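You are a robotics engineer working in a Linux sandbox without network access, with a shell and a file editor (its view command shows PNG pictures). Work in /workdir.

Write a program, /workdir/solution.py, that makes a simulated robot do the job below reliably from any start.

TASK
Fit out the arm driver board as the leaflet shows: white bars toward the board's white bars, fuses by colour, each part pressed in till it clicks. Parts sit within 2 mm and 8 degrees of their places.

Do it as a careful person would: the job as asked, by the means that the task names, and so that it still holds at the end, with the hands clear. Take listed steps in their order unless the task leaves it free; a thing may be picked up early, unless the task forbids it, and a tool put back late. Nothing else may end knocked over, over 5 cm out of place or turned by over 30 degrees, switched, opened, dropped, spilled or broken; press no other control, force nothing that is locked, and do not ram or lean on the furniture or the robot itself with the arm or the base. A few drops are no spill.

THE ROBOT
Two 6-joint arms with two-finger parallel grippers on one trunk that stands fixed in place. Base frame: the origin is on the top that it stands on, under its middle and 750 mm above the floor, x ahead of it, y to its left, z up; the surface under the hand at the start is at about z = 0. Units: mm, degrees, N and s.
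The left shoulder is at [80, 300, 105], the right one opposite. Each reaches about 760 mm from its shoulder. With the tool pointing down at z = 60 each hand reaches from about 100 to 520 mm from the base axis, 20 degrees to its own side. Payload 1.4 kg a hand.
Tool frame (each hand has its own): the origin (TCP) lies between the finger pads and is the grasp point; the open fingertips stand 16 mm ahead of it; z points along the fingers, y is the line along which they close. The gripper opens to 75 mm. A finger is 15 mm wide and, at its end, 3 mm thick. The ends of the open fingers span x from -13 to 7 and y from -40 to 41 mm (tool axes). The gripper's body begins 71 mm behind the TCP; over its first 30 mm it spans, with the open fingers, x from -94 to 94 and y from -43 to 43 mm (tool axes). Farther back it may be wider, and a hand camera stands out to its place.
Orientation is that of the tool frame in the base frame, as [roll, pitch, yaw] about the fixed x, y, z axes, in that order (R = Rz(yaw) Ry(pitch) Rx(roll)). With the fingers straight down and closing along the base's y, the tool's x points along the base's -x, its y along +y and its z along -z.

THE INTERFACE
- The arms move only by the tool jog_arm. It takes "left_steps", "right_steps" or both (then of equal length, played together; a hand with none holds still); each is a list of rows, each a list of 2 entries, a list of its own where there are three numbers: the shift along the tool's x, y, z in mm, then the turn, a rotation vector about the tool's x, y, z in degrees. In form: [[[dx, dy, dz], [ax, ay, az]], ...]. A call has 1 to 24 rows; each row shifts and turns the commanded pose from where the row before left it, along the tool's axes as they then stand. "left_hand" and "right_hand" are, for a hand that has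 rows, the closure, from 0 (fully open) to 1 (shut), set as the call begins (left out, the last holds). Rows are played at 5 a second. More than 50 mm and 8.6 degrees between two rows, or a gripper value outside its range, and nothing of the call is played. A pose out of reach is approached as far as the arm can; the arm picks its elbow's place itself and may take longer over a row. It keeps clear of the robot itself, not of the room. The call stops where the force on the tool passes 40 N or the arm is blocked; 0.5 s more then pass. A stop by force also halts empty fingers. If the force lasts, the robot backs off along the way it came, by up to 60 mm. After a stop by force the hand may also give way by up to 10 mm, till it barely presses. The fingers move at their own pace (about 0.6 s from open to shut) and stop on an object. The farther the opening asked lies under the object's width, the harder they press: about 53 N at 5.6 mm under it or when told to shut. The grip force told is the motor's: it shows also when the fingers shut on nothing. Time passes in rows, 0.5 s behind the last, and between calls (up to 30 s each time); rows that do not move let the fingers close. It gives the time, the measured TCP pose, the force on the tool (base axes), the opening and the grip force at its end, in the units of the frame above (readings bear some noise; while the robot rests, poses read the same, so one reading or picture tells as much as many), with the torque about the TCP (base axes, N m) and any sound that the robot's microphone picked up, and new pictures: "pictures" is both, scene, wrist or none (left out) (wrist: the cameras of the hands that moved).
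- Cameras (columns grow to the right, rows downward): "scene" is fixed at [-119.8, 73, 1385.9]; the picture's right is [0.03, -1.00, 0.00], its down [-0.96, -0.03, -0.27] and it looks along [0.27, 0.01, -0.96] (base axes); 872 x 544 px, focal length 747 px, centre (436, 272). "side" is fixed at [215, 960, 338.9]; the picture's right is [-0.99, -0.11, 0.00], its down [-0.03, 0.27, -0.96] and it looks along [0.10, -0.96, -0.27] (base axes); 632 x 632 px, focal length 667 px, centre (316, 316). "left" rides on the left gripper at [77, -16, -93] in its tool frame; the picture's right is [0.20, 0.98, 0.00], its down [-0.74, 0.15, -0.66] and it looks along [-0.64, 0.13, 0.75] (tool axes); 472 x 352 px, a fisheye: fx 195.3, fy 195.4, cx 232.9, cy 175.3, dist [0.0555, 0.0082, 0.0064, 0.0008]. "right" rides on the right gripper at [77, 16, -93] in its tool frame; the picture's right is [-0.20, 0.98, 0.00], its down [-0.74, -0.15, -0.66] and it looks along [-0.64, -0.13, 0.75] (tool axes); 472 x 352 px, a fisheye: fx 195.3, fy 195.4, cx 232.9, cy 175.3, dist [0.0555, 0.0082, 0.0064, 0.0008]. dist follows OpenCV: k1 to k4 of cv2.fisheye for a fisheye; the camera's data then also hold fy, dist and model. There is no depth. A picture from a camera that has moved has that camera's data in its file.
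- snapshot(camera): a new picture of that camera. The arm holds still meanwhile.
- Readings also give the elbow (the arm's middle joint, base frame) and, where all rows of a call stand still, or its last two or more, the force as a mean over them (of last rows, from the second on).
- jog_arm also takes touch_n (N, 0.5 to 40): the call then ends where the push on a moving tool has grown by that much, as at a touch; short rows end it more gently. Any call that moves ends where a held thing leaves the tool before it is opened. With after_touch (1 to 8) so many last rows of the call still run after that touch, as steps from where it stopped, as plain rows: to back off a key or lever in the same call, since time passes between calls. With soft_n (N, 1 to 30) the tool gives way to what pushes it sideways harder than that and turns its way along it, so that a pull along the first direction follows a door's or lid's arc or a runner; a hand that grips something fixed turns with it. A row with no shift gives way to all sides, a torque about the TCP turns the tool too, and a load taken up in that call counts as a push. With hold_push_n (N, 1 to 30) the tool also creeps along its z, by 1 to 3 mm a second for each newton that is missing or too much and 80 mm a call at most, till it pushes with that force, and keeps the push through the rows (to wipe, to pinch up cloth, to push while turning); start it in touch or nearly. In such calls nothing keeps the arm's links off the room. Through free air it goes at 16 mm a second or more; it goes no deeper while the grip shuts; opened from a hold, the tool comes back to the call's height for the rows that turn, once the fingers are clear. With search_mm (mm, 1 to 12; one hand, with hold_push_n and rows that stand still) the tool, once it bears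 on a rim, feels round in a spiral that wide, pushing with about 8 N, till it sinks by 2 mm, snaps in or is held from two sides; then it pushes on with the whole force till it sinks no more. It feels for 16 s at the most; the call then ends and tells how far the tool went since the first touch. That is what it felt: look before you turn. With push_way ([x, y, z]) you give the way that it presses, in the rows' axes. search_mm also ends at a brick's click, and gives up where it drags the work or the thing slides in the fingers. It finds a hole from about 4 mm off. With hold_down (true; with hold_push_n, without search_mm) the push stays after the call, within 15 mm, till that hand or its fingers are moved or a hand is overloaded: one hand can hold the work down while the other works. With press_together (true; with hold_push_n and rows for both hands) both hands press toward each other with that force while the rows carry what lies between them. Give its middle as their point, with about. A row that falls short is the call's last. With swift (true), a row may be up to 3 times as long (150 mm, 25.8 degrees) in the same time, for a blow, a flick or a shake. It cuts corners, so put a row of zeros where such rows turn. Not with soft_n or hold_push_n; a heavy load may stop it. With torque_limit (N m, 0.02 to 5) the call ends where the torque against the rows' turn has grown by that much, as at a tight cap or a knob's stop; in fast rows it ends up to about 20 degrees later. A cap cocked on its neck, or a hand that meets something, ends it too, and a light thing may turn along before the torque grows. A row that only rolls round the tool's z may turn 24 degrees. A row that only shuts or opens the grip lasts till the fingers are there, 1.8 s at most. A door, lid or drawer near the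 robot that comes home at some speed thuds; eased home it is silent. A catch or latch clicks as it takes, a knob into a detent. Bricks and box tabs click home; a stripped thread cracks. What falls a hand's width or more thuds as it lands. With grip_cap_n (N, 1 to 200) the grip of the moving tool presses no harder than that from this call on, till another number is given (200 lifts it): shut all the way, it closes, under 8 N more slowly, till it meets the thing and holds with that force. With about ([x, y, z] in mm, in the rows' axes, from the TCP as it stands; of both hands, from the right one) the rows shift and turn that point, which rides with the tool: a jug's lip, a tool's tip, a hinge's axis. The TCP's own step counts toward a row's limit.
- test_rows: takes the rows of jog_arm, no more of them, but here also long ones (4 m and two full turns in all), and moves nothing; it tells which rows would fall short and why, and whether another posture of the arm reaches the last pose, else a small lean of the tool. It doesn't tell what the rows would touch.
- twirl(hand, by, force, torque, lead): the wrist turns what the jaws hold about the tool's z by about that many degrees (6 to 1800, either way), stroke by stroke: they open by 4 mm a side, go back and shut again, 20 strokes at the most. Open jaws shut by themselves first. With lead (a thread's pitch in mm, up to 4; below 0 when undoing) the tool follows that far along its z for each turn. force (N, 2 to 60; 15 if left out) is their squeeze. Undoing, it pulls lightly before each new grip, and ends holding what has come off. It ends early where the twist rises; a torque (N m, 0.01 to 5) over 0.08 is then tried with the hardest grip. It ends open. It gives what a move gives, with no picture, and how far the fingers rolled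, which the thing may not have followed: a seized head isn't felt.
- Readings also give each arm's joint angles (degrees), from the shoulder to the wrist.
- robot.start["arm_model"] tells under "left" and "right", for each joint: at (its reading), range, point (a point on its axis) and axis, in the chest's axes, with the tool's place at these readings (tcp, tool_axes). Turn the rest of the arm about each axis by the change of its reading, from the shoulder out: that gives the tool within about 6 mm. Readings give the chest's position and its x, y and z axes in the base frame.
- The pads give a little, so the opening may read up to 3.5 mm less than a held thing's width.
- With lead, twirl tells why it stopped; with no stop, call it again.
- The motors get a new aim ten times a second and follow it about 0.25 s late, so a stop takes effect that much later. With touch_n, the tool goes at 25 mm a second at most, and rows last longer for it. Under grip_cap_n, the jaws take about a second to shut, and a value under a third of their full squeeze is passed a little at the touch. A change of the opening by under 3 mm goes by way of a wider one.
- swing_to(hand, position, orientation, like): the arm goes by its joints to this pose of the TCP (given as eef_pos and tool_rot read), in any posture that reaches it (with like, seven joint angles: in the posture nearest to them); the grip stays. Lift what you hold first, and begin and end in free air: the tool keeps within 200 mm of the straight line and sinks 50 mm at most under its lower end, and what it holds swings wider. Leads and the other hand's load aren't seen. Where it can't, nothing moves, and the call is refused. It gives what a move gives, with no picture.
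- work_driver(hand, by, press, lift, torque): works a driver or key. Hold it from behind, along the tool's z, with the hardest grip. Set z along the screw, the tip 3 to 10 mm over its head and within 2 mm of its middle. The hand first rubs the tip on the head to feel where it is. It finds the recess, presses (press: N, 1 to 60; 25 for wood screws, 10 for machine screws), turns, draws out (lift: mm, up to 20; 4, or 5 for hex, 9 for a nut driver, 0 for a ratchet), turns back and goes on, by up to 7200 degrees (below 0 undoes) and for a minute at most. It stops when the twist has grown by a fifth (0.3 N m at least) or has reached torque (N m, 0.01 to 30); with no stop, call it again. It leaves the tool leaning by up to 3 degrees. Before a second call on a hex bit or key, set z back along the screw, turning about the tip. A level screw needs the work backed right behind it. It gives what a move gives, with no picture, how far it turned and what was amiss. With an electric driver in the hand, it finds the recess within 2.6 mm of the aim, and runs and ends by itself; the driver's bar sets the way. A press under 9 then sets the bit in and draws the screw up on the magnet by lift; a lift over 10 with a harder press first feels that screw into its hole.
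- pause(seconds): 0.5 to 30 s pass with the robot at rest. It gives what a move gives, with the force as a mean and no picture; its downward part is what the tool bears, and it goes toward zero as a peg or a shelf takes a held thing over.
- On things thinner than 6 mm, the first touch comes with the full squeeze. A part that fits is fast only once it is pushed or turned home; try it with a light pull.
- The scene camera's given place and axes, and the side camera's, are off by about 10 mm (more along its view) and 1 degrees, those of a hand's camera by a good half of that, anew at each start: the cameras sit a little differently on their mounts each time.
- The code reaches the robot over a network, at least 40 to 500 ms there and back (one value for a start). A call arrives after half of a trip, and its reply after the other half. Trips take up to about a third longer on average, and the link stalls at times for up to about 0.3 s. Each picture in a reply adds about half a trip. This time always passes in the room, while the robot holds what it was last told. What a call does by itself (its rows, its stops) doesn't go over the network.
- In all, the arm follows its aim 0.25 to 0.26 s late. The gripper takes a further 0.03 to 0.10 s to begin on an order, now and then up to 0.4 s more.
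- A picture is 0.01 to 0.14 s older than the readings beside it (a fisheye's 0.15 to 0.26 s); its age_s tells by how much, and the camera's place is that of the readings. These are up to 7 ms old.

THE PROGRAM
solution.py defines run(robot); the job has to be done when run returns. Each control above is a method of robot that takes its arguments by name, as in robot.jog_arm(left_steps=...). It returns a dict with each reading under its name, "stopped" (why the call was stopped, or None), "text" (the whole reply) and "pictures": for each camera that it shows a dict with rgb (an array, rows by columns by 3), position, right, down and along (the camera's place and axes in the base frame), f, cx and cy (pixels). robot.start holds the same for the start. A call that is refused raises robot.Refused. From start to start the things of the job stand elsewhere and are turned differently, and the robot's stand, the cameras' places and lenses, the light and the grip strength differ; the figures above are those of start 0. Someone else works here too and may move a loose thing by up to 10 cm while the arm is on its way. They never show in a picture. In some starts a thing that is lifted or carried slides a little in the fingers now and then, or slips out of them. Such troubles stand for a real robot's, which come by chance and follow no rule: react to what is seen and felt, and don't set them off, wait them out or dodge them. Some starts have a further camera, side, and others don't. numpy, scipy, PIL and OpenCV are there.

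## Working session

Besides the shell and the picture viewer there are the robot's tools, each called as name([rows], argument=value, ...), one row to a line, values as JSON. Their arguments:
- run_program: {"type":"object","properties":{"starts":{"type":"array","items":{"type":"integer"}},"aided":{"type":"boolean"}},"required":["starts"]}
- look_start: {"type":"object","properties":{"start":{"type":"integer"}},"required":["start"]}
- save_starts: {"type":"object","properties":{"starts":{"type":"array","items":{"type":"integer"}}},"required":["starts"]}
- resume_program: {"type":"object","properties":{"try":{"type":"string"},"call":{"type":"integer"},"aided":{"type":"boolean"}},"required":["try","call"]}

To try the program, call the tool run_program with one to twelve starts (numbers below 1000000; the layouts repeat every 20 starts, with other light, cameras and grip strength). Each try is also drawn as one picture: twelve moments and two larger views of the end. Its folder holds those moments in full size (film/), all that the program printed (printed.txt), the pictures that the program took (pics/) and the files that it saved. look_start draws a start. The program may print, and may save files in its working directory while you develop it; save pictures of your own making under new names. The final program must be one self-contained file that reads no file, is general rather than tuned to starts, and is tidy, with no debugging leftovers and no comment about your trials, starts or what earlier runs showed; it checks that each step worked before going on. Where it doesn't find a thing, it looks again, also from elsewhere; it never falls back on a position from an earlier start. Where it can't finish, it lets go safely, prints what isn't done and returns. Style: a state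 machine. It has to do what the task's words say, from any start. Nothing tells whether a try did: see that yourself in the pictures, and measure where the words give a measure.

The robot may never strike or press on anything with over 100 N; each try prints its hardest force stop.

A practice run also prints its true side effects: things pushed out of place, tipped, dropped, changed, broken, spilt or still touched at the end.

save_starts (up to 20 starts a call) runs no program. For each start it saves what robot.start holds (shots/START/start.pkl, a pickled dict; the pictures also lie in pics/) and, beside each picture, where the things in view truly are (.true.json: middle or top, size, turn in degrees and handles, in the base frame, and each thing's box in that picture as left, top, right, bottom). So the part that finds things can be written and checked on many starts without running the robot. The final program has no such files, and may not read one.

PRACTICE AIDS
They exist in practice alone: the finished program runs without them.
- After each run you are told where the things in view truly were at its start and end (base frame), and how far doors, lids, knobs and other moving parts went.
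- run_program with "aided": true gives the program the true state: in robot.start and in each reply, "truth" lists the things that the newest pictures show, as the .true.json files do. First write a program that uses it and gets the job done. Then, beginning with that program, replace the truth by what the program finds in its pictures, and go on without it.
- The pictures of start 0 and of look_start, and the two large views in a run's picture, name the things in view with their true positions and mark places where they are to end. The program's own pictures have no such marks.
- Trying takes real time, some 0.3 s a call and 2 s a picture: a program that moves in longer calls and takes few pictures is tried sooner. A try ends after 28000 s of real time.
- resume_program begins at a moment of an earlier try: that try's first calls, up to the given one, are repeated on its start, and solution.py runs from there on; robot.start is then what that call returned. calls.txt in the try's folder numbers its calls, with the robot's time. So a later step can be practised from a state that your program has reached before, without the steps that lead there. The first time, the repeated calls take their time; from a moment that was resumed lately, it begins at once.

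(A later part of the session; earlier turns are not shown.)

```bash
cd /workdir; cat src/b_vision.py
```

```text
# ----------------------------------------------------------- render and match

def box(material, x, y, z):
    return material, np.array(list(itertools.product(x, y, z)), float)


def block(material, x, y, length, width, z0, z1):
    return box(material, (x - length / 2, x + length / 2), (y - width / 2, y + width / 2), (z0, z1))


def disc(material, x, y, radius, z0, z1):
    angles = (np.arange(8) + 0.5) * np.pi / 4
    return material, np.array([(x + radius * np.cos(a), y + radius * np.sin(a), z) for a in angles for z in (z0, z1)])


def hull_planes(corners):
    planes = ConvexHull(corners).equations
    return planes[np.unique(planes.round(4) + 0.0, axis=0, return_index=True)[1]]


class Model:
    """Convex solids.  Faces of one material that look the same way form a region of one colour."""

    def __init__(self, solids):
        self.regions, self.spans, self.starts = [], [], []
        planes, ids, points = [], [], []
        for material, corners in solids:
            faces, size = hull_planes(corners), np.ptp(corners, axis=0)
            self.spans.append((len(planes), len(planes) + len(faces)))
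            for face in faces:
                axis = int(np.abs(face[:3]).argmax())
                region = (material, axis, 1 if face[axis] > 0 else -1)
                if size.min() < 0.35:
                    region = (material, int(size.argmin()), 1)
                if region not in self.regions:
                    self.regions.append(region)
                planes.append(face)
                ids.append(self.regions.index(region))
            if size.max() > 45:  # long edges bend in a fisheye picture
                i, j = np.triu_indices(len(corners), 1)
                corners = np.vstack([corners] + [corners[i] * t + corners[j] * (1 - t) for t in (0.2, 0.4, 0.6, 0.8)])
            self.starts.append(sum(map(len, points)))
            points.append(corners)
        self.planes, self.ids, self.points = np.array(planes), np.array(ids), np.vstack(points)
        self.solids = [corners for _, corners in solids]
        self.paint = np.array([PAINT[name.split(":")[0]] for name, _, _ in self.regions]) / 255
        self.rough = np.array([name.endswith(":rough") for name, _, _ in self.regions], np.float32)
        self.facing = np.array([sign * np.eye(3)[axis] for _, axis, sign in self.regions])

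    def colours(self, T):
        """The colour to expect of each region under light from above."""
        return self.paint * (0.72 + 0.28 * self.facing @ T[2, :3])[:, None]


class View:
    """A fisheye picture and the pose of its camera."""

    BLUR = 0.85

    def __init__(self, picture, T):
        self.image, self.T, self.scenery = picture["rgb"].astype(np.float32) / 255, T, []
        self.focal = np.array([picture["f"], picture["fy"]])
        self.centre = np.array([picture["cx"], picture["cy"]])
        self.angles = np.linspace(0, 2.2, 600)
        self.radii = self.angles * np.polyval(list(picture["dist"][::-1]) + [1], self.angles ** 2)
        height, width = self.image.shape[:2]
        self.size = np.array([width, height])
        u, v = np.meshgrid(np.arange(width), np.arange(height))
        self.valid = (np.hypot(u - width / 2, v - height / 2) < width / 2 - 8).astype(np.float32)
        pixels = self.image[::4, ::4]
        bare = (np.ptp(pixels, axis=-1) < 0.16 * pixels.max(-1)) & (pixels.min(-1) > 0.2)
        bare &= np.tensordot(T[2, :3], self.rays(u[::4, ::4], v[::4, ::4]), 1) < -0.3
        if bare.sum() > 300:
            self.image *= 0.65 / np.median(pixels[bare])

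    def project(self, points):
        """Pixels of points given in the camera's frame."""
        r = np.hypot(points[..., 0], points[..., 1]) + 1e-9
        radius = np.interp(np.arctan2(r, points[..., 2]), self.angles, self.radii)
        return points[..., :2] * (radius / r)[..., None] * self.focal + self.centre

    def pixels(self, points):
        """Pixels of points given in the world."""
        return self.project((points - self.T[:3, 3]) @ self.T[:3, :3])

    def rays(self, u, v):
        x, y = (u - self.centre[0]) / self.focal[0], (v - self.centre[1]) / self.focal[1]
        r = np.hypot(x, y) + 1e-9
        angle = np.interp(r, self.radii, self.angles)
        return np.stack([x * np.sin(angle) / r, y * np.sin(angle) / r, np.cos(angle)])

    def sample(self, points, image=None):
        """Colours at a grid of world points, and where they are valid."""
        at = self.pixels(points).astype(np.float32)
        source = self.image if image is None else image
        return cv2.remap(source, at, None, cv2.INTER_LINEAR), cv2.remap(self.valid, at, None, cv2.INTER_LINEAR) > 0.99

    def hide(self, model, T, margin):
        """A copy of the view in which a model, grown by some pixels, is masked out."""
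        mask = np.zeros(self.valid.shape, np.uint8)
        for corners in np.split(self.pixels(apply(T, model.points)), model.starts[1:]):
            cv2.fillConvexPoly(mask, cv2.convexHull(corners.round().astype(np.int32)), 1)
        view = copy.copy(self)
        view.valid = self.valid * (1 - cv2.dilate(mask, np.ones((2 * margin + 1,) * 2, np.uint8)))
        return view

    def share_seen(self, points):
        return self.sample(points[None])[1].mean()


def smooth(image, sigma):
    size = 2 * int(2.6 * sigma + 0.5) + 1
    return cv2.GaussianBlur(image, (size, size), sigma, borderType=cv2.BORDER_REPLICATE).reshape(image.shape)


def fill(image, known):
    """Spreads the known pixels into the rest."""
    weight = known.astype(np.float32)[..., None] + 1e-9
    both = np.concatenate([image * weight, weight], -1)
    total = both + both.mean((0, 1)) * 1e-5
    for k, sigma in enumerate((1.2, 3, 8)):
        total += smooth(both, sigma) * 0.03 ** (k + 1)
    return total[..., :3] / total[..., 3:]


class Patch:
    """The part of a view around some world points, in cells of `step` pixels with 2 x 2 rays each."""

    FINE = 2

    def __init__(self, view, points, margin, step=1):
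        at = view.pixels(points)
        low = np.clip(at.min(0) - margin, 0, view.size - 4 * step).astype(int)
        high = np.clip(at.max(0) + margin, low + 4 * step, view.size).astype(int)
        self.view, self.step, self.low = view, step, low
        self.width, self.height = width, height = (high - low) // step
        cut = np.s_[low[1]:low[1] + height * step, low[0]:low[0] + width * step]
        self.image = cv2.resize(view.image[cut], (width, height), interpolation=cv2.INTER_AREA)
        self.valid = cv2.resize(view.valid[cut], (width, height), interpolation=cv2.INTER_AREA)
        self.blur = view.BLUR / step
        if step > 1:
            self.image, self.blur = smooth(self.image, 0.7), np.hypot(self.blur, 0.7)
        j, i = np.meshgrid(np.arange(width * self.FINE), np.arange(height * self.FINE))
        self.cell = i // self.FINE * width + j // self.FINE
        u = low[0] - 0.5 + (j + (i * 0.382 + 0.2) % 1) * step / self.FINE
        v = low[1] - 0.5 + (i + (j * 0.382 + 0.7) % 1) * step / self.FINE
        self.rays = view.rays(u, v).astype(np.float32)
        self.set_scenery(())

    def set_scenery(self, scenery):
        """Renders the (model, pose) pairs that stay put while another model is matched."""
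        self.near, self.label = np.zeros(self.cell.shape, np.float32), np.zeros(self.cell.shape, np.int32)
        self.colours = np.zeros((1, 3))
        for model, T in scenery:
            self.cast(model, T, self.near, self.label, len(self.colours))
            self.colours = np.vstack([self.colours, model.colours(T)])

    def backdrops(self, scenery):
        """The scenery in its paint, several times and a little shifted; white where there is none."""
        self.set_scenery(scenery)
        self.colours[0] = 1
        image = self.colours.astype(np.float32)[self.label[::self.FINE, ::self.FINE]]
        return [np.roll(image, way, (0, 1)) for way in ((0, 0), (-2, -1), (1, -2), (2, 1), (-1, 2))]

    def cast(self, model, T, near, label, first):
        """Draws region numbers from `first` on into label, and inverse distances into near."""
        T = inv(self.view.T) @ T
        normals = model.planes[:, :3] @ T[:3, :3].T
        offsets = normals @ T[:3, 3] - model.planes[:, 3]
        scaled = (normals / np.where(abs(offsets) < 1e-6, 1e-6, offsets)[:, None]).astype(np.float32)
        at = (self.view.project(apply(T, model.points)) - self.low + 0.5) * self.FINE / self.step
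        lows = np.clip(np.minimum.reduceat(at, model.starts) - 2, 0, near.shape[::-1]).astype(int).tolist()
        highs = np.clip(np.maximum.reduceat(at, model.starts) + 3, 0, near.shape[::-1]).astype(int).tolist()
        for (a, b), (x0, y0), (x1, y1) in zip(model.spans, lows, highs):
            if x1 <= x0 or y1 <= y0:
                continue
            front = offsets[a:b] < 0
            if not front.any():
                continue
            rays = self.rays[:, y0:y1, x0:x1].reshape(3, -1)
            entries = scaled[a:b][front] @ rays
            entry = entries.min(0)
            hit = np.flatnonzero((entry > near[y0:y1, x0:x1].ravel()) & (entry > (scaled[a:b][~front] @ rays).max(0)))
            y, x = np.divmod(hit, x1 - x0)
            near[y + y0, x + x0] = entry[hit]
            label[y + y0, x + x0] = first + model.ids[a:b][front][entries[:, hit].argmin(0)]


class Match:
    """How well a model at pose T explains a patch, with the colours of its regions left free."""

    def __init__(self, patch, model, T, stiffness=1.0):
        self.patch, self.model, self.T = patch, model, T
        self.noise, self.band = (0.06, 3) if patch.step == 1 else (0.1, 5)
        self.near, label = patch.near.copy(), patch.label.copy()
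        patch.cast(model, T, self.near, label, len(patch.colours))
        expected = np.vstack([patch.colours, model.colours(T)])
        present = np.bincount(label.ravel(), minlength=len(expected)) > 0
        present[0] = True
        self.used = np.flatnonzero(present)
        self.label = (np.cumsum(present) - 1)[label]
        self.own = self.used >= len(patch.colours)
        count = len(self.used)
        shares = np.bincount((patch.cell * count + self.label).ravel(), minlength=patch.valid.size * count)
        shares = smooth(shares.astype(np.float32).reshape(patch.height, patch.width, -1) / patch.FINE ** 2, patch.blur)
        self.cover = shares[..., self.own].sum(-1)
        self.area = (self.cover * patch.valid).sum()
        bare = (shares[..., 0] > 0.97) & (patch.valid > 0.9)
        if patch.step == 1 or not bare.any():
            self.ground = fill(patch.image, bare)
        else:
            self.ground = np.broadcast_to(np.median(patch.image[bare], 0), patch.image.shape)
        self.shares, seen = shares, (patch.image - shares[..., :1] * self.ground).reshape(-1, 3)
        self.valid = patch.valid * (1 - 0.9 * shares[..., self.own] @ model.rough[self.used[self.own] - len(patch.colours)])
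        shares, valid = shares[..., 1:].reshape(len(seen), -1), self.valid.ravel()
        self.expected, weight = expected[self.used[1:]], valid
        for _ in range(2):
            weighted = shares * weight[:, None]
            self.colours = np.linalg.solve(weighted.T @ shares + stiffness * np.eye(count - 1),
                                           weighted.T @ seen + stiffness * self.expected).astype(np.float32)
            rest = seen - shares @ self.colours
            weight = valid / (1 + (rest ** 2).sum(1) / (3 * self.noise) ** 2)
        self.areas, self.rest = valid @ shares, rest.reshape(patch.image.shape)
        self.trust = weight.reshape(patch.height, patch.width, 1)
        self.detail = self.high_pass(self.rest)
        error = (self.detail ** 2).sum(-1).ravel() / self.noise ** 2
        self.weight, self.cost = valid / (1 + error), valid @ np.log1p(error)

    def high_pass(self, image):
        """Takes out slow changes of light, such as shadows and sheen."""
        return image - smooth(image * self.trust, self.band) / (smooth(self.trust, self.band) + 1e-4)

    def edges(self, *images):
        """A weight that is high along the model's edges, and the fine detail of the images."""
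        valid = self.patch.valid[..., None]
        lines = smooth(np.abs(np.gradient(self.shares[..., self.own], axis=(0, 1))).sum((0, 3)), 1)
        details = [(image - smooth(image * valid, 2) / (smooth(valid, 2) + 1e-4)) * valid for image in images]
        return np.minimum(lines / 0.3, 1) * self.valid ** 2, *details

    def agreement(self):
        """How well the picture's edges correlate with those of the model in its paint."""
        painted = self.shares[..., 1:] @ self.expected.astype(np.float32) + self.shares[..., :1] * self.ground
        weight, drawn, seen = self.edges(painted, self.patch.image)
        both, first, second = ((weight * (a * b).sum(-1)).sum() for a, b in ((drawn, seen), (drawn, drawn), (seen, seen)))
        return both / np.sqrt(first * second + 1e-9)

    def explained(self):
        """How much of the picture's edges the model accounts for, by their length and contrast."""
        weight, seen, rest = self.edges(self.patch.image, self.rest.astype(np.float32))
        before, after = (np.log1p((detail ** 2).sum(-1) / 0.04 ** 2) for detail in (seen, rest))
        view = self.patch.view
        return (weight * (before - after)).sum() * np.linalg.norm(view.T[:3, 3] - self.T[:3, 3]) / view.focal[0]

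    def slopes(self):
        """Change of the picture with a step of the pose in the model's own frame."""
        patch = self.patch
        T = inv(patch.view.T) @ self.T
        label, near, cell, width = self.label.ravel(), self.near.ravel(), patch.cell.ravel(), self.label.shape[1]
        table, ground = np.vstack([(0, 0, 0), self.colours]).astype(np.float32), self.ground.reshape(-1, 3)
        slopes = np.zeros(patch.valid.size * 18)
        for axis, stride in enumerate((1, width)):
            a = np.flatnonzero(label[:-stride] != label[stride:])
            a = a[a % width < width - 1]
            front = np.where(near[a] > near[a + stride], a, a + stride)
            a, front = a[self.own[label[front]]], front[self.own[label[front]]]
            b = a + stride
            points = (patch.rays.reshape(3, -1)[:, front] / near[front]).T.astype(float)
            at = patch.view.project(points + 0.01 * np.vstack([(0, 0, 0), T[:3, :3].T])[:, None])[..., axis]
            flow = (at[1:] - at[0]).T * 100 / (patch.step * patch.FINE)
            flow = np.hstack([flow, np.cross(apply(inv(T), points), flow)])
            before, after = (np.where(label[i, None] == 0, ground[cell[i]], table[label[i]]) for i in (a, b))
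            change = ((before - after)[:, :, None] * flow[:, None, :]).ravel() / 2
            for i in (a, b):
                slopes += np.bincount((cell[i][:, None] * 18 + np.arange(18)).ravel(), change, slopes.size)
        slopes = slopes.astype(np.float32).reshape(patch.height, patch.width, 18)
        return self.high_pass(smooth(slopes, patch.blur)).reshape(-1, 6)

    def normal_equations(self):
        slopes = self.slopes()
        weighted = slopes * np.repeat(self.weight, 3)[:, None] / self.noise ** 2
        return (weighted.T @ slopes).astype(float), (weighted.T @ self.detail.ravel()).astype(float)


@dataclass
class Fit:
    T: np.ndarray
    information: np.ndarray
    matches: list

    @property
    def agreement(self):
        return np.average([match.agreement() for match in self.matches],
                          weights=[np.sqrt(match.area) + 1e-6 for match in self.matches])

    @property
    def explained(self):
        return np.mean([match.explained() for match in self.matches])


def fit(views, model, T, sigma, levels=((2, 5), (1, 5)), scenery=(), stiffness=1.0, wobble=0.0):
    """Moves a model from T until it matches the views, coarse to fine.

    Sigma tells how far it may be from T, in its own axes; each camera may be off by about `wobble`.
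    """
    start, prior = T, np.diag(1 / sigma ** 2) if sigma.ndim == 1 else np.linalg.inv(sigma)
    play, offsets = np.diag(spread(wobble, 0.3 * wobble) ** 2), np.zeros((len(views), 6))
    for step, rounds in levels:
        patches = [Patch(view, apply(T, model.points), 7 * step, step) for view in views]
        for patch in patches:
            patch.set_scenery([*scenery, *patch.view.scenery])
        for _ in range(rounds):
            matches = [Match(patch, model, T @ exp6(offset), stiffness) for patch, offset in zip(patches, offsets)]
            normals, pulls = map(np.array, zip(*(match.normal_equations() for match in matches)))
            yields = np.linalg.inv(np.eye(6) + normals @ play)
            pulls = 1.3 * pulls + np.einsum("nij,nj->ni", normals, offsets)
            information = (yields @ normals).sum(0)
            move = np.linalg.solve(information + prior,
                                   np.einsum("nij,nj->i", yields, pulls) + prior @ log6(inv(T) @ start))
            T, before = T @ exp6(move), offsets
            offsets = np.einsum("nij,nj->ni", play @ yields, pulls - normals @ move)
            change = move + offsets - before
            if np.einsum("ni,nij,nj", change, normals, change) < 0.5 * len(views):
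                break
    return Fit(T, information, matches)
```

```bash
cd /workdir; cat src/c_models.py; cat src/d_arm.py
```

```text
# -------------------------------------------------------------------- models

PAINT = dict(plate=(130, 130, 140), pcb=(15, 100, 60), white=(220, 210, 200), socket=(35, 42, 62), slot=(8, 10, 14),
             red=(175, 28, 28), blue=(30, 90, 175), yellow=(205, 170, 25), green=(48, 142, 62), shade=(50, 55, 45),
             text=(120, 160, 140), steel=(175, 180, 195), brass=(90, 70, 32), purple=(78, 33, 112),
             alu=(130, 128, 148), black=(20, 18, 24), orange=(220, 122, 35), glass=(12, 14, 20), navy=(31, 68, 130),
             finger=(25, 24, 24), pink=(210, 140, 150), tray=(200, 195, 200), slate=(30, 40, 59),
             paper=(190, 170, 145), table=(160, 162, 155), shadow=(100, 100, 100))
PCB_TOP, TRAY_FLOOR = 14.6, 4.0
DRIVER_X, RELAY_X, FUSE_X, PLUG_X = (-66, -22, 22, 66), (43, 78), (-72, -42, -12), (26.1, 66.1)


def board_solids():
    """The bare board: x along its long side, y toward the row of drivers."""
    solids = [block("plate", 0, 0, 200, 150, 1.6, 7.1), block("pcb", 0, 0, 186, 136.4, PCB_TOP - 1.6, PCB_TOP)]

    def stand(material, x, y, length, width, top):
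        solids.append(block(material, x, y, length, width, PCB_TOP, top))

    def paint(material, x, y, length, width, z=PCB_TOP):
        solids.append(block(material, x, y, length, width, z, z + 0.1))

    for x, lettering in zip(DRIVER_X, (18, 14, 23, 21)):
        stand("socket:driver", x, 41.24, 26.7, 32, 23.0)
        paint("white", x, 20.8, 25.3, 3.5)
        paint("text", x, 61.9, lettering, 4.5)
        for side in (-1, 1):
            paint("slot", x + side * 10.55, 41.24, 2.9, 28.7, 23.0)
    stand("socket", -56, -5.6, 51.7, 23.7, 23.0)
    paint("white", -86.3, -5.6, 3.5, 22.5)
    stand("socket", 3, -5.6, 24.6, 27.8, 23.0)
    paint("white", 3, -24.2, 23.4, 3.5)
    for side in (-1, 1):
        paint("slot", -56, -5.6 + side * 9.05, 48.2, 2.9, 23.0)
        paint("slot", 3, -5.6 + side * 11.1, 21.1, 2.9, 23.0)
    for x in RELAY_X:
        stand("socket", x, -5.6, 23.6, 16.8, 25.4)
        paint("white", x - 16.1, -5.6, 3.5, 14.7)
        paint("text", x, 7.3, 9, 4.5)
        paint("slot", x - 6.7, -5.6, 3.1, 8, 25.4)
        paint("slot", x + 5.4, -5.6, 8.9, 3.1, 25.4)
    for x in PLUG_X:
        paint("white", x, -58.2, 22.3, 3.5)
        paint("shade", x, -47.6, 20, 8.5)
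        for side in (-1, 1):
            stand("green", x + side * 11, -47.6, 1.9, 11.8, 24.9)
            stand("green", x, -47.6 + side * 5.08, 20, 1.63, 24.9)
    for x, colour in zip(FUSE_X, ("red", "blue", "yellow")):
        stand(colour, x, -47.6, 22.1, 9.1, 24.9)
        paint("text", x, -38.8, 14, 4.5)
        for side in (-1, 1):
            paint("shade:" + colour, x + side * 4.6, -47.6, 7.2, 2.7, 24.9)
    for x, y in [*itertools.product((-88, 88), (-62.9, 62.9)), (0, 18.3)]:
        solids.append(disc("steel", x, y, 1.9, PCB_TOP, 16.3))
    return solids


def moved(T, solids):
    return [(material, apply(T, corners)) for material, corners in solids]


def mark(material, x, y, z):
    return box(material, x, y, (z, z + 0.1))


def pin_rows(apart, length, turned=False):
    """A module's two headers.  As in all parts, z = 0 is at the tips of the pins."""
    solids = [block(material, 0, side * apart / 2, *size) for side in (-1, 1)
              for material, size in (("black", (length, 3.6, 7, 11.9)), ("brass:rough", (length - 2.9, 1.2, 0, 7)))]
    return moved(flat_pose(0, 0, turned * np.pi / 2), solids)


def driver_solids():
    return pin_rows(21.2, 29, True) + [
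        block("purple", 0, 0, 25.9, 33, 11.9, 13.5), block("alu:rough", 0, 3.8, 16.8, 16, 13.5, 28),
        mark("white", (-12.3, 12.3), (-16.2, -10.8), 13.5), disc("steel", -5.9, -7.7, 1.9, 13.5, 15)]


def processor_solids():
    return pin_rows(18.2, 49.5) + [
        block("slate", 0, 0, 55, 23.5, 11.9, 13.5), block("steel", 8.1, 0, 23.7, 15.9, 13.5, 16.2),
        block("steel:plug", -23, 0, 8.4, 8.4, 13.5, 16.1), mark("white", (-15.7, -10.3), (-11.15, 11.15), 13.5)]


def display_solids():
    return pin_rows(22.4, 21.2) + [
        block("navy", 0, 0, 33.8, 32.8, 11.9, 13.5), block("glass", 0, 3.3, 32, 22.1, 13.5, 15.5),
        mark("white", (-15.3, 15.3), (-15.8, -10.3), 13.5)]


def relay_solids():
    return [block("orange", 0, 0, 22.5, 15.5, 9, 33.6), mark("white", (-10.9, -5.5), (-7.3, 7.3), 33.6),
            block("brass", -6.7, 0, 1.2, 6.3, 0, 9), block("brass", 5.4, 0, 7, 1.2, 0, 9)]


def plug_solids():
    solids = [block("green", 0, 0, 21.5, 13.5, 8.4, 23), block("green:tongue", 0, 0, 17.6, 6.9, 0, 8.4),
              mark("white", (-10.2, 10.2), (-6.4, -2), 23)]
    for x in (-7.5, -2.5, 2.5, 7.5):
        solids += [disc("steel", x, 2.8, 1.8, 23, 23.2), block("black", x, -6.75, 3.2, 0.2, 11, 15.6)]
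    return solids


def fuse_solids(colour):
    return [block(colour, 0, 0, 18.4, 4, 6.6, 16.8), block(colour + ":cap", 0, 0, 19.2, 5.1, 16.8, 18.8),
            *(block("steel", x, 0, 5.6, 0.9, 0, 6.6) for x in (-4.6, 4.6))]


def holder(x, y, length, width, top, slots, turned=False):
    """A block in a tray; slots are (x, y, length, width)."""
    solids = [block("pink", 0, 0, length, width, TRAY_FLOOR, top)] + [block("shade", *s, top, top + 0.1) for s in slots]
    return moved(flat_pose(x, y, turned * np.pi / 2), solids)


def modules_tray_solids():
    solids = holder(-26.03, 75.36, 27, 29.9, 11.9, [(0, y, 21.1, 2.3) for y in (-11.1, 11.1)])
    solids += holder(65.8, 74.47, 53.9, 26.1, 11.9, [(0, y, 48.2, 2.3) for y in (-9.05, 9.05)])
    for x, y in itertools.product((-17.98, 66.29), (-89.32, -9.39)):
        solids += holder(x, y, 29.2, 33.8, 11.9, [(x, 0, 2.3, 28.7) for x in (-10.55, 10.55)], x > 0 and y < -50)
    return solids


def fuse_tray_solids():
    solids = []
    for x in (-71.8, 8):
        solids += holder(x, 71.86, 25.4, 19, 14.5, [(-6.7, 0, 2.6, 7.5), (5.4, 0, 8.4, 2.6)], x > 0)
        solids.append(block("shade:well", x, -5.85, 19.6, 8.2, TRAY_FLOOR, TRAY_FLOOR + 0.1))
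        for side in (-1, 1):
            solids += holder(x + side * 11.4, -5.85, 3.2, 13.6, 13.6, []) + holder(x, side * 5.45 - 5.85, 19.6, 2.7, 13.6, [])
    for x in (-76.7, -12.28, 52.14):
        solids += holder(x, -82.16, 23.7, 11, 13.6, [(x, 0, 6.8, 2.2) for x in (-4.6, 4.6)])
    return solids


TRAY_BOTTOM = block("tray", 0, 0, 274.7, 291.7, 0, TRAY_FLOOR)
TRAY_RIM = [block("tray:rim", side * x, side * y, length, width, 0, 9.5) for side in (-1, 1)
            for x, y, length, width in ((138.67, 0, 2.7, 285), (0, 147.2, 268, 2.7))]
TRAY_CARD = block("paper", 0, 147.7, 91.6, 2, TRAY_FLOOR, 40.5)


# The leaflet's green pictures, x along its lower edge and y up its slope, and the slices that cover its stand.
LEAFLET_PICTURES = ((-152, 196, 80, 45), (-52, 196, 80, 45), (48, 193, 80, 48), (157, 200, 84, 76),
                    (-155, 65, 94, 85), (-58, 55, 90, 80), (49, 74, 80, 46), (150, 69, 90, 67))
LEAFLET_SLOPE = pose(rot(0, 60 * DEG))
LEAFLET_SLICES = [box("paper", (-218, 218), (y - 8, 200), (0, min(1.73 * y + 14, 270)))[1] for y in range(0, 156, 6)]

# Sections of a finger: z, the two ends in x, the inner face, the outer face at the low and at the high x.
TIP = 15.0
FINGER = ((13.8, -6.0, 5.85, 0, 2, 2.75), (-7.2, -24.4, 5.4, 0.3, 5, 6.5), (-24, -40.5, 5.9, 1.8, 8, 11.7),
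          (-39, -57.8, 5.6, 2.5, 13, 18.6), (-55, -88, 7.7, 2.7, 17, 22.1))


def finger_solids(gap):
    return [(f"finger:{side}{k}",
             np.array([(x, side * (gap / 2 + y), z) for z, low, high, inner, thin, thick in FINGER[k:k + 2]
                       for x, y in ((low, inner), (high, inner), (high, thick), (low, thin))]))
            for side in (-1, 1) for k in range(len(FINGER) - 1)]


def palm_model(gap):
    """What else of the gripper shows in its own camera."""
    roots = [box("finger", (-88, 9), (side * gap / 2, side * (gap / 2 + 23)), (-72, -54)) for side in (-1, 1)]
    return Model(roots + [box("finger", (-94, 13), (y, y + 31), (-85, -67)) for y in (-62, -31, 0, 31)])



# --------------------------------------------------------------- calibration

@dataclass
class Sight:
    """A landmark's pose in a hand camera, with the weight of each direction."""
    side: str
    q: np.ndarray
    way: np.ndarray
    name: str
    place: int
    seen: np.ndarray
    whiten: np.ndarray


class Calibration:
    """Where the hand cameras truly are, learnt from the sight of things that lie flat on the table.

    An arm's errors are its foot's pose, joint offsets, the camera's mount, play and sag under load.
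    """

    SIGMA = np.r_[spread((12, 12, 8), (1.2, 1.2, 2)), DEG * np.array([1, 1.5, 2, 3, 2, 3]), spread(6, 0.6),
                  np.full(6, 0.06 * DEG), DEG * np.array([0.01, 0.06, 0.06, 0.3, 0.3, 0.01])]
    WOBBLE, ROAM, SURPRISE = spread(0.55, 0.18), np.array([300, 300, 1.0]), 55

    def __init__(self, mounts):
        self.mounts = mounts
        self.errors = {side: np.zeros(30) for side in SIDES}
        self.places, self.sights = np.zeros((0, 3)), []

    @staticmethod
    def joint_errors(errors, way, load):
        play = DEG * np.array([0.12, 0.03, 0, 0.11, 0.14, 0.24]) + errors[..., 18:24]
        sag = DEG * np.array([0, 0.05, 0.05, 0.2, 0, 0]) + errors[..., 24:30]
        lean = DEG * np.array([0, 0, 0, 0.14, 0.14, 0])
        return errors[..., 6:12] - play * way + sag * load + lean * np.tanh(load / 0.1)

    @staticmethod
    def foot(side, errors):
        return pose(p=ARM_FOOT[side]) @ exp6(errors[..., :6]) @ inv(pose(p=ARM_FOOT[side]))

    def camera(self, side, q, way=0.0, errors=None):
        """True pose of a camera at joint readings q, reached by moving each joint the given way."""
        errors = self.errors[side] if errors is None else errors
        flange = forward(side, q + self.joint_errors(errors, way, gravity_load(q)))
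        return self.foot(side, errors) @ flange @ self.mounts[side] @ exp6(errors[..., 12:18])

    def readings(self, side, camera, way=0.0):
        """The inverse of camera(), with the margin to the end of the joints' range."""
        errors = self.errors[side]
        flange = inv(self.foot(side, errors)) @ camera @ inv(self.mounts[side] @ exp6(errors[12:18]))
        true, margin = inverse(side, flange)
        q = true - self.joint_errors(errors, way, gravity_load(true))
        return q, np.minimum(margin, inverse(side, forward(side, q))[1])

    def place(self, name):
        """Where a landmark was last seen."""
        sights = [sight for sight in self.sights if sight.name == name]
        return flat_pose(*self.places[sights[-1].place]) if sights else None

    def add(self, view, name, match):
        """Notes that a view shows a landmark as matched."""
        covariance = 4 * np.linalg.inv(match.information + np.diag(spread(50, 20) ** -2)) + np.diag(self.WOBBLE ** 2)
        places = [sight.place for sight in self.sights if sight.name == name]
        if not places:
            places, self.places = [len(self.places)], np.vstack([self.places, (*match.T[:2, 3], yaw_of(match.T))])
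        self.sights.append(Sight(view.side, view.q, view.way, name, places[-1], inv(view.T) @ match.T,
                                 np.linalg.cholesky(np.linalg.inv(covariance)).T))

    def linearise(self):
        """Misfits of all sights and their slopes by all unknowns, both in standard deviations."""
        rest, slopes = np.zeros((len(self.sights), 6)), np.zeros((len(self.sights), 6, 60 + self.places.size))
        nudges = np.vstack([np.zeros(33), np.diag(np.r_[self.SIGMA, self.ROAM]) * 1e-3])[:, None]
        for k, side in enumerate(SIDES):
            rows = [i for i, sight in enumerate(self.sights) if sight.side == side]
            if rows:
                _, q, way, _, place, seen, whiten = map(np.array, zip(*(vars(self.sights[i]).values() for i in rows)))
                cameras = self.camera(side, q, way, self.errors[side] + nudges[..., :30])
                places = flat_pose(*np.moveaxis(self.places[place] + nudges[..., 30:], -1, 0))
                misfits = np.einsum("nij,knj->nik", whiten, log6(inv(places) @ cameras @ seen))
                for i, index, misfit in zip(rows, place, misfits):
                    columns = np.r_[30 * k + np.arange(30), 60 + 3 * index + np.arange(3)]
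                    rest[i], slopes[i][:, columns] = misfit[:, 0], (misfit[:, 1:] - misfit[:, :1]) * 1e3
        return rest, slopes

    def adjust(self):
        """Least squares.  Returns the misfits that are left, their slopes, and the covariance of the unknowns."""
        for _ in range(6):
            rest, slopes = self.linearise()
            flat = slopes.reshape(rest.size, -1)
            covariance = np.linalg.inv(flat.T @ flat + np.eye(flat.shape[1]))
            prior = np.r_[self.errors["left"] / self.SIGMA, self.errors["right"] / self.SIGMA, np.zeros(self.places.size)]
            move = -covariance @ (flat.T @ rest.ravel() + prior)
            for k, side in enumerate(SIDES):
                self.errors[side] = self.errors[side] + move[30 * k:30 * k + 30] * self.SIGMA
            self.places = self.places + move[60:].reshape(-1, 3) * self.ROAM
            if abs(slopes @ move).max() < 1:
                break
        return rest + slopes @ move, slopes, covariance

    def solve(self):
        """Adjusts errors and places to the sights.

        Where it explains much, a landmark is taken to have been moved between two sights, or a sight to be wrong.
        """
        while self.sights:
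            rest, slopes, covariance = self.adjust()
            wrong = [r @ np.linalg.solve(1.001 * np.eye(6) - J @ covariance @ J.T, r) for r, J in zip(rest, slopes)]
            moved = np.zeros(len(self.sights))
            for index in range(len(self.places)):
                own, pull, cross = np.s_[60 + 3 * index:63 + 3 * index], np.zeros(3), np.zeros((3, len(covariance)))
                for i in [i for i, sight in enumerate(self.sights) if sight.place == index][:0:-1]:
                    pull, cross = pull + slopes[i][:, own].T @ rest[i], cross + slopes[i][:, own].T @ slopes[i]
                    moved[i] = pull @ np.linalg.solve(cross[:, own] + np.eye(3) - cross @ covariance @ cross.T, pull)
            if max(moved.max(), max(wrong)) < self.SURPRISE:
                return
            if moved.max() > 0.85 * max(wrong):
                index = self.sights[moved.argmax()].place
                self.places = np.vstack([self.places, self.places[index]])
                for sight in self.sights[moved.argmax():]:
                    if sight.place == index:
                        sight.place = len(self.places) - 1
            else:
                del self.sights[np.argmax(wrong)]


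class Lag:
    """How far each joint comes to rest short of its command, by load and direction; a Kalman filter."""

    def __init__(self):
        self.state = DEG * np.array([(0, 0, 0.35, 0, 0, 0), (0, 0, 0.1, 0.13, 0, 0), (-0.45, 0, 0.3, 0.12, 0, 0),
                                     (0.2, 0, 0.35, 0.4, 0, 0), (0, 0, 0.5, 0.6, 0, 0), (0, 0, 0.65, 0, 0, 0)])
        self.covariance = np.tile(np.diag((DEG * np.array([0.3, 0.08, 0.2, 0.06, 0.1, 0.1])) ** 2), (6, 1, 1))

    @staticmethod
    def features(q, way):
        load = gravity_load(q)
        return np.stack([np.ones_like(load), load, way, way * abs(load), way > 0, way < 0], -1)

    def expect(self, q, way):
        return (self.features(q, way) * self.state).sum(-1)

    def learn(self, q, way, lag, slid, travel):
        """Takes in the lag of the joints that were sliding at the end of a free move."""
        keep = np.exp(-travel / (25 * DEG))
        fade = np.diag([1, 1, 1, 1, keep, keep])
        self.state = self.state @ fade
        self.covariance = fade @ self.covariance @ fade + (np.eye(6) - fade ** 2) * (0.12 * DEG) ** 2
        features = self.features(q, way)
        for j in np.flatnonzero(slid):
            spreads = self.covariance[j] @ features[j]
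            gain = spreads / (features[j] @ spreads + (0.07 * DEG) ** 2)
            self.state[j] += gain * np.clip(lag[j] - features[j] @ self.state[j], -DEG, DEG)
            self.covariance[j] -= np.outer(gain, spreads)


# -------------------------------------------------------------------- motion

class Stopped(Exception):
    """A move ended early, on a force or a block."""


def read_pose(reply, side):
    R = Rotation.from_euler("xyz", reply[side + "_tool_rot"], degrees=True).as_matrix()
    return pose(R, reply[side + "_eef_pos"])


def given_mount(reply, side):
    picture = reply["pictures"][side]
    R = Rotation.from_matrix(np.array([picture["right"], picture["down"], picture["along"]]).T).as_matrix()
    return inv(read_pose(reply, side)) @ pose(R, picture["position"])


class Arm:
    """One arm with its hand.  All poses in and out are true ones, by the calibration."""

    OPEN = 75.0

    def __init__(self, robot, side, calibration):
        self.robot, self.side, self.calibration = robot, side, calibration
        self.mount, self.measured = calibration.mounts[side], False
        self.lag, self.way, self.push = Lag(), np.zeros(6), np.zeros(6)
        self.note(robot.start)
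        self.command, self.load = self.q, np.zeros((0, 3))
        self.note_lens()

    def note_lens(self):
        """Marks which pixels show the table, well clear of the open fingers and of the picture's edge."""
        view = self.view()
        self.lens = view.hide(*view.fingers, 8)
        self.lens.valid = cv2.erode(self.lens.valid, np.ones((25, 25)), borderType=cv2.BORDER_CONSTANT, borderValue=0)

    def note(self, reply):
        self.reply, self.gap = reply, reply[self.side + "_finger_gap"]
        self.q = inverse(self.side, read_pose(reply, self.side))[0]

    @property
    def T(self):
        return self.tool(self.q, self.way)

    def tool(self, q, way=0.0):
        return self.calibration.camera(self.side, q, way) @ inv(self.mount)

    def joints(self, T, way=0.0):
        return self.calibration.readings(self.side, T @ self.mount, way)

    def resync(self):
        """Gives the arm an absolute command, as the last one is unknown at the start and after a stop."""
        command = self.q + self.lag.expect(self.q, np.zeros(6))
        T = forward(self.side, command)
        self.note(self.robot.swing_to(hand=self.side, position=T[:3, 3].tolist(),
                                      orientation=Rotation.from_matrix(T[:3, :3]).as_euler("xyz", True).tolist()))
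        self.command, self.push = command, np.zeros(6)

    def send(self, commands, gap=None, pictures="none", **options):
        """Plays commanded joint angles as rows of jog_arm."""
        waypoints = [self.command]
        for command in np.clip(commands, JOINT_RANGE[:, 0] + 0.4 * DEG, JOINT_RANGE[:, 1] - 0.4 * DEG):
            waypoints += list(self.arc(waypoints[-1], command, 48, 8.3))
        poses = forward(self.side, np.array(waypoints))
        rows = [[step[:3].tolist(), (step[3:] / DEG).tolist()] for step in log6(inv(poses[:-1]) @ poses[1:])]
        if gap is not None:
            options[self.side + "_hand"] = float(np.clip(1 - gap / self.OPEN, 0, 1))
        for first in range(0, len(rows), 24):
            self.note(self.robot.jog_arm(**{self.side + "_steps": rows[first:first + 24]}, **options,
                                         pictures=pictures if first + 24 >= len(rows) else "none"))
            if self.reply["stopped"] or "out of reach" in self.reply["text"]:
                self.command, self.push = self.q, np.zeros(6)
                raise Stopped(self.reply["stopped"] or "out of reach")
        self.command = waypoints[-1]

    def follow(self, path, free=True, still=1, **options):
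        """Moves through joint readings, leading each joint by its lag.  Returns a View if one is asked for."""
        start, turned, pushes = self.q, self.q.copy(), []
        for q in path:
            moving = abs(q - turned) > np.where(np.sign(q - turned) == self.push, 0, 0.06 * DEG)
            self.push = np.where(moving, np.sign(q - turned), self.push)
            turned = np.where(moving, q, turned)
            pushes.append(self.push)
        commands = list(path + self.lag.expect(np.array(path), np.array(pushes)))
        self.send(commands + commands[-1:] * still, **options)
        trail = np.vstack([start, path[:-1]]) if len(path) > 1 else start[None]
        slid = ((self.q - trail) * self.push).max(0) > 0.25 * DEG
        self.way = np.where(slid, self.push, np.clip(self.way + (self.q - start) / (0.15 * DEG), -1, 1))
        if free:
            self.lag.learn(self.q, self.push, self.command - self.q, slid, abs(self.q - start).max())
        return self.view() if "pictures" in options else None

    def arc(self, start, end, mm=42, degrees=7):
        """Joint angles on the straight way from start to end, no more than a row apart."""
        count = 1
        while True:
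            path = np.linspace(start, end, count + 1)
            poses = forward(self.side, path)
            distance, angle = gap_between(poses[:-1], poses[1:])
            excess = max(distance.max() / mm, angle.max() / (degrees * DEG))
            if excess <= 1:
                return path[1:]
            count = int(count * excess) + 1

    def swing(self, T, **options):
        return self.follow(self.arc(self.q, self.joints(T)[0]), **options)

    def slide(self, T, step=15.0, **options):
        """Moves the tool along a straight line."""
        start = self.T
        distance, angle = gap_between(start, T)
        count = int(max(distance / step, angle / (6 * DEG))) + 1
        poses = blend(start, T, np.arange(1, count + 1) / count)
        way = np.sign(self.joints(T)[0] - self.joints(start)[0])
        return self.follow(self.joints(poses, way)[0], **options)

    def stay(self, rows=1, **options):
        self.send([self.command] * rows, **options)
        return self.view() if "pictures" in options else None

    def view(self):
        """The picture of the last reply, with the gripper's body masked out."""
        view = View(self.reply["pictures"][self.side], self.calibration.camera(self.side, self.q, self.way))
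        view.side, view.q, view.way, view.gap = self.side, self.q, self.way, self.gap
        view.fingers, view.sure = (Model(finger_solids(self.gap)), self.T), self.measured
        return view.hide(palm_model(self.gap), self.T, 3)

    def find_fingers(self, views):
        """Measures the camera's mount from the open fingers, which alone stay sharp in the mean of many views."""
        mean = View(dict(self.reply["pictures"][self.side], rgb=255 * np.mean([v.image for v in views], 0)), self.mount)
        fingers = Model(finger_solids(views[0].gap))
        mean.valid[int(mean.pixels(np.array([(6.0, y, -40.0) for y in (-55, 55)]))[:, 1].min()):] = 0
        patch = Patch(mean, fingers.points, 40, 2)
        light = patch.image.sum(-1)
        dark = np.clip(0.55 - light / np.percentile(light[patch.valid > 0.9], 60), -0.3, 0.3) * patch.valid

        def overlap(T):
            near, label = patch.near.copy(), patch.label.copy()
            patch.cast(fingers, T, near, label, 1)
            return dark.ravel()[patch.cell[label > 0]].sum()

        best = np.eye(4)
        for step in (8, 5, 3, 2, 1):
            best = max((best @ shift(*way) for way in itertools.product((-step, 0, step), repeat=3)), key=overlap)
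        self.mount = inv(fit([mean], fingers, best, spread(4, 0.1), ((2, 5), (1, 10))).T) @ self.mount
        self.measured = True
```

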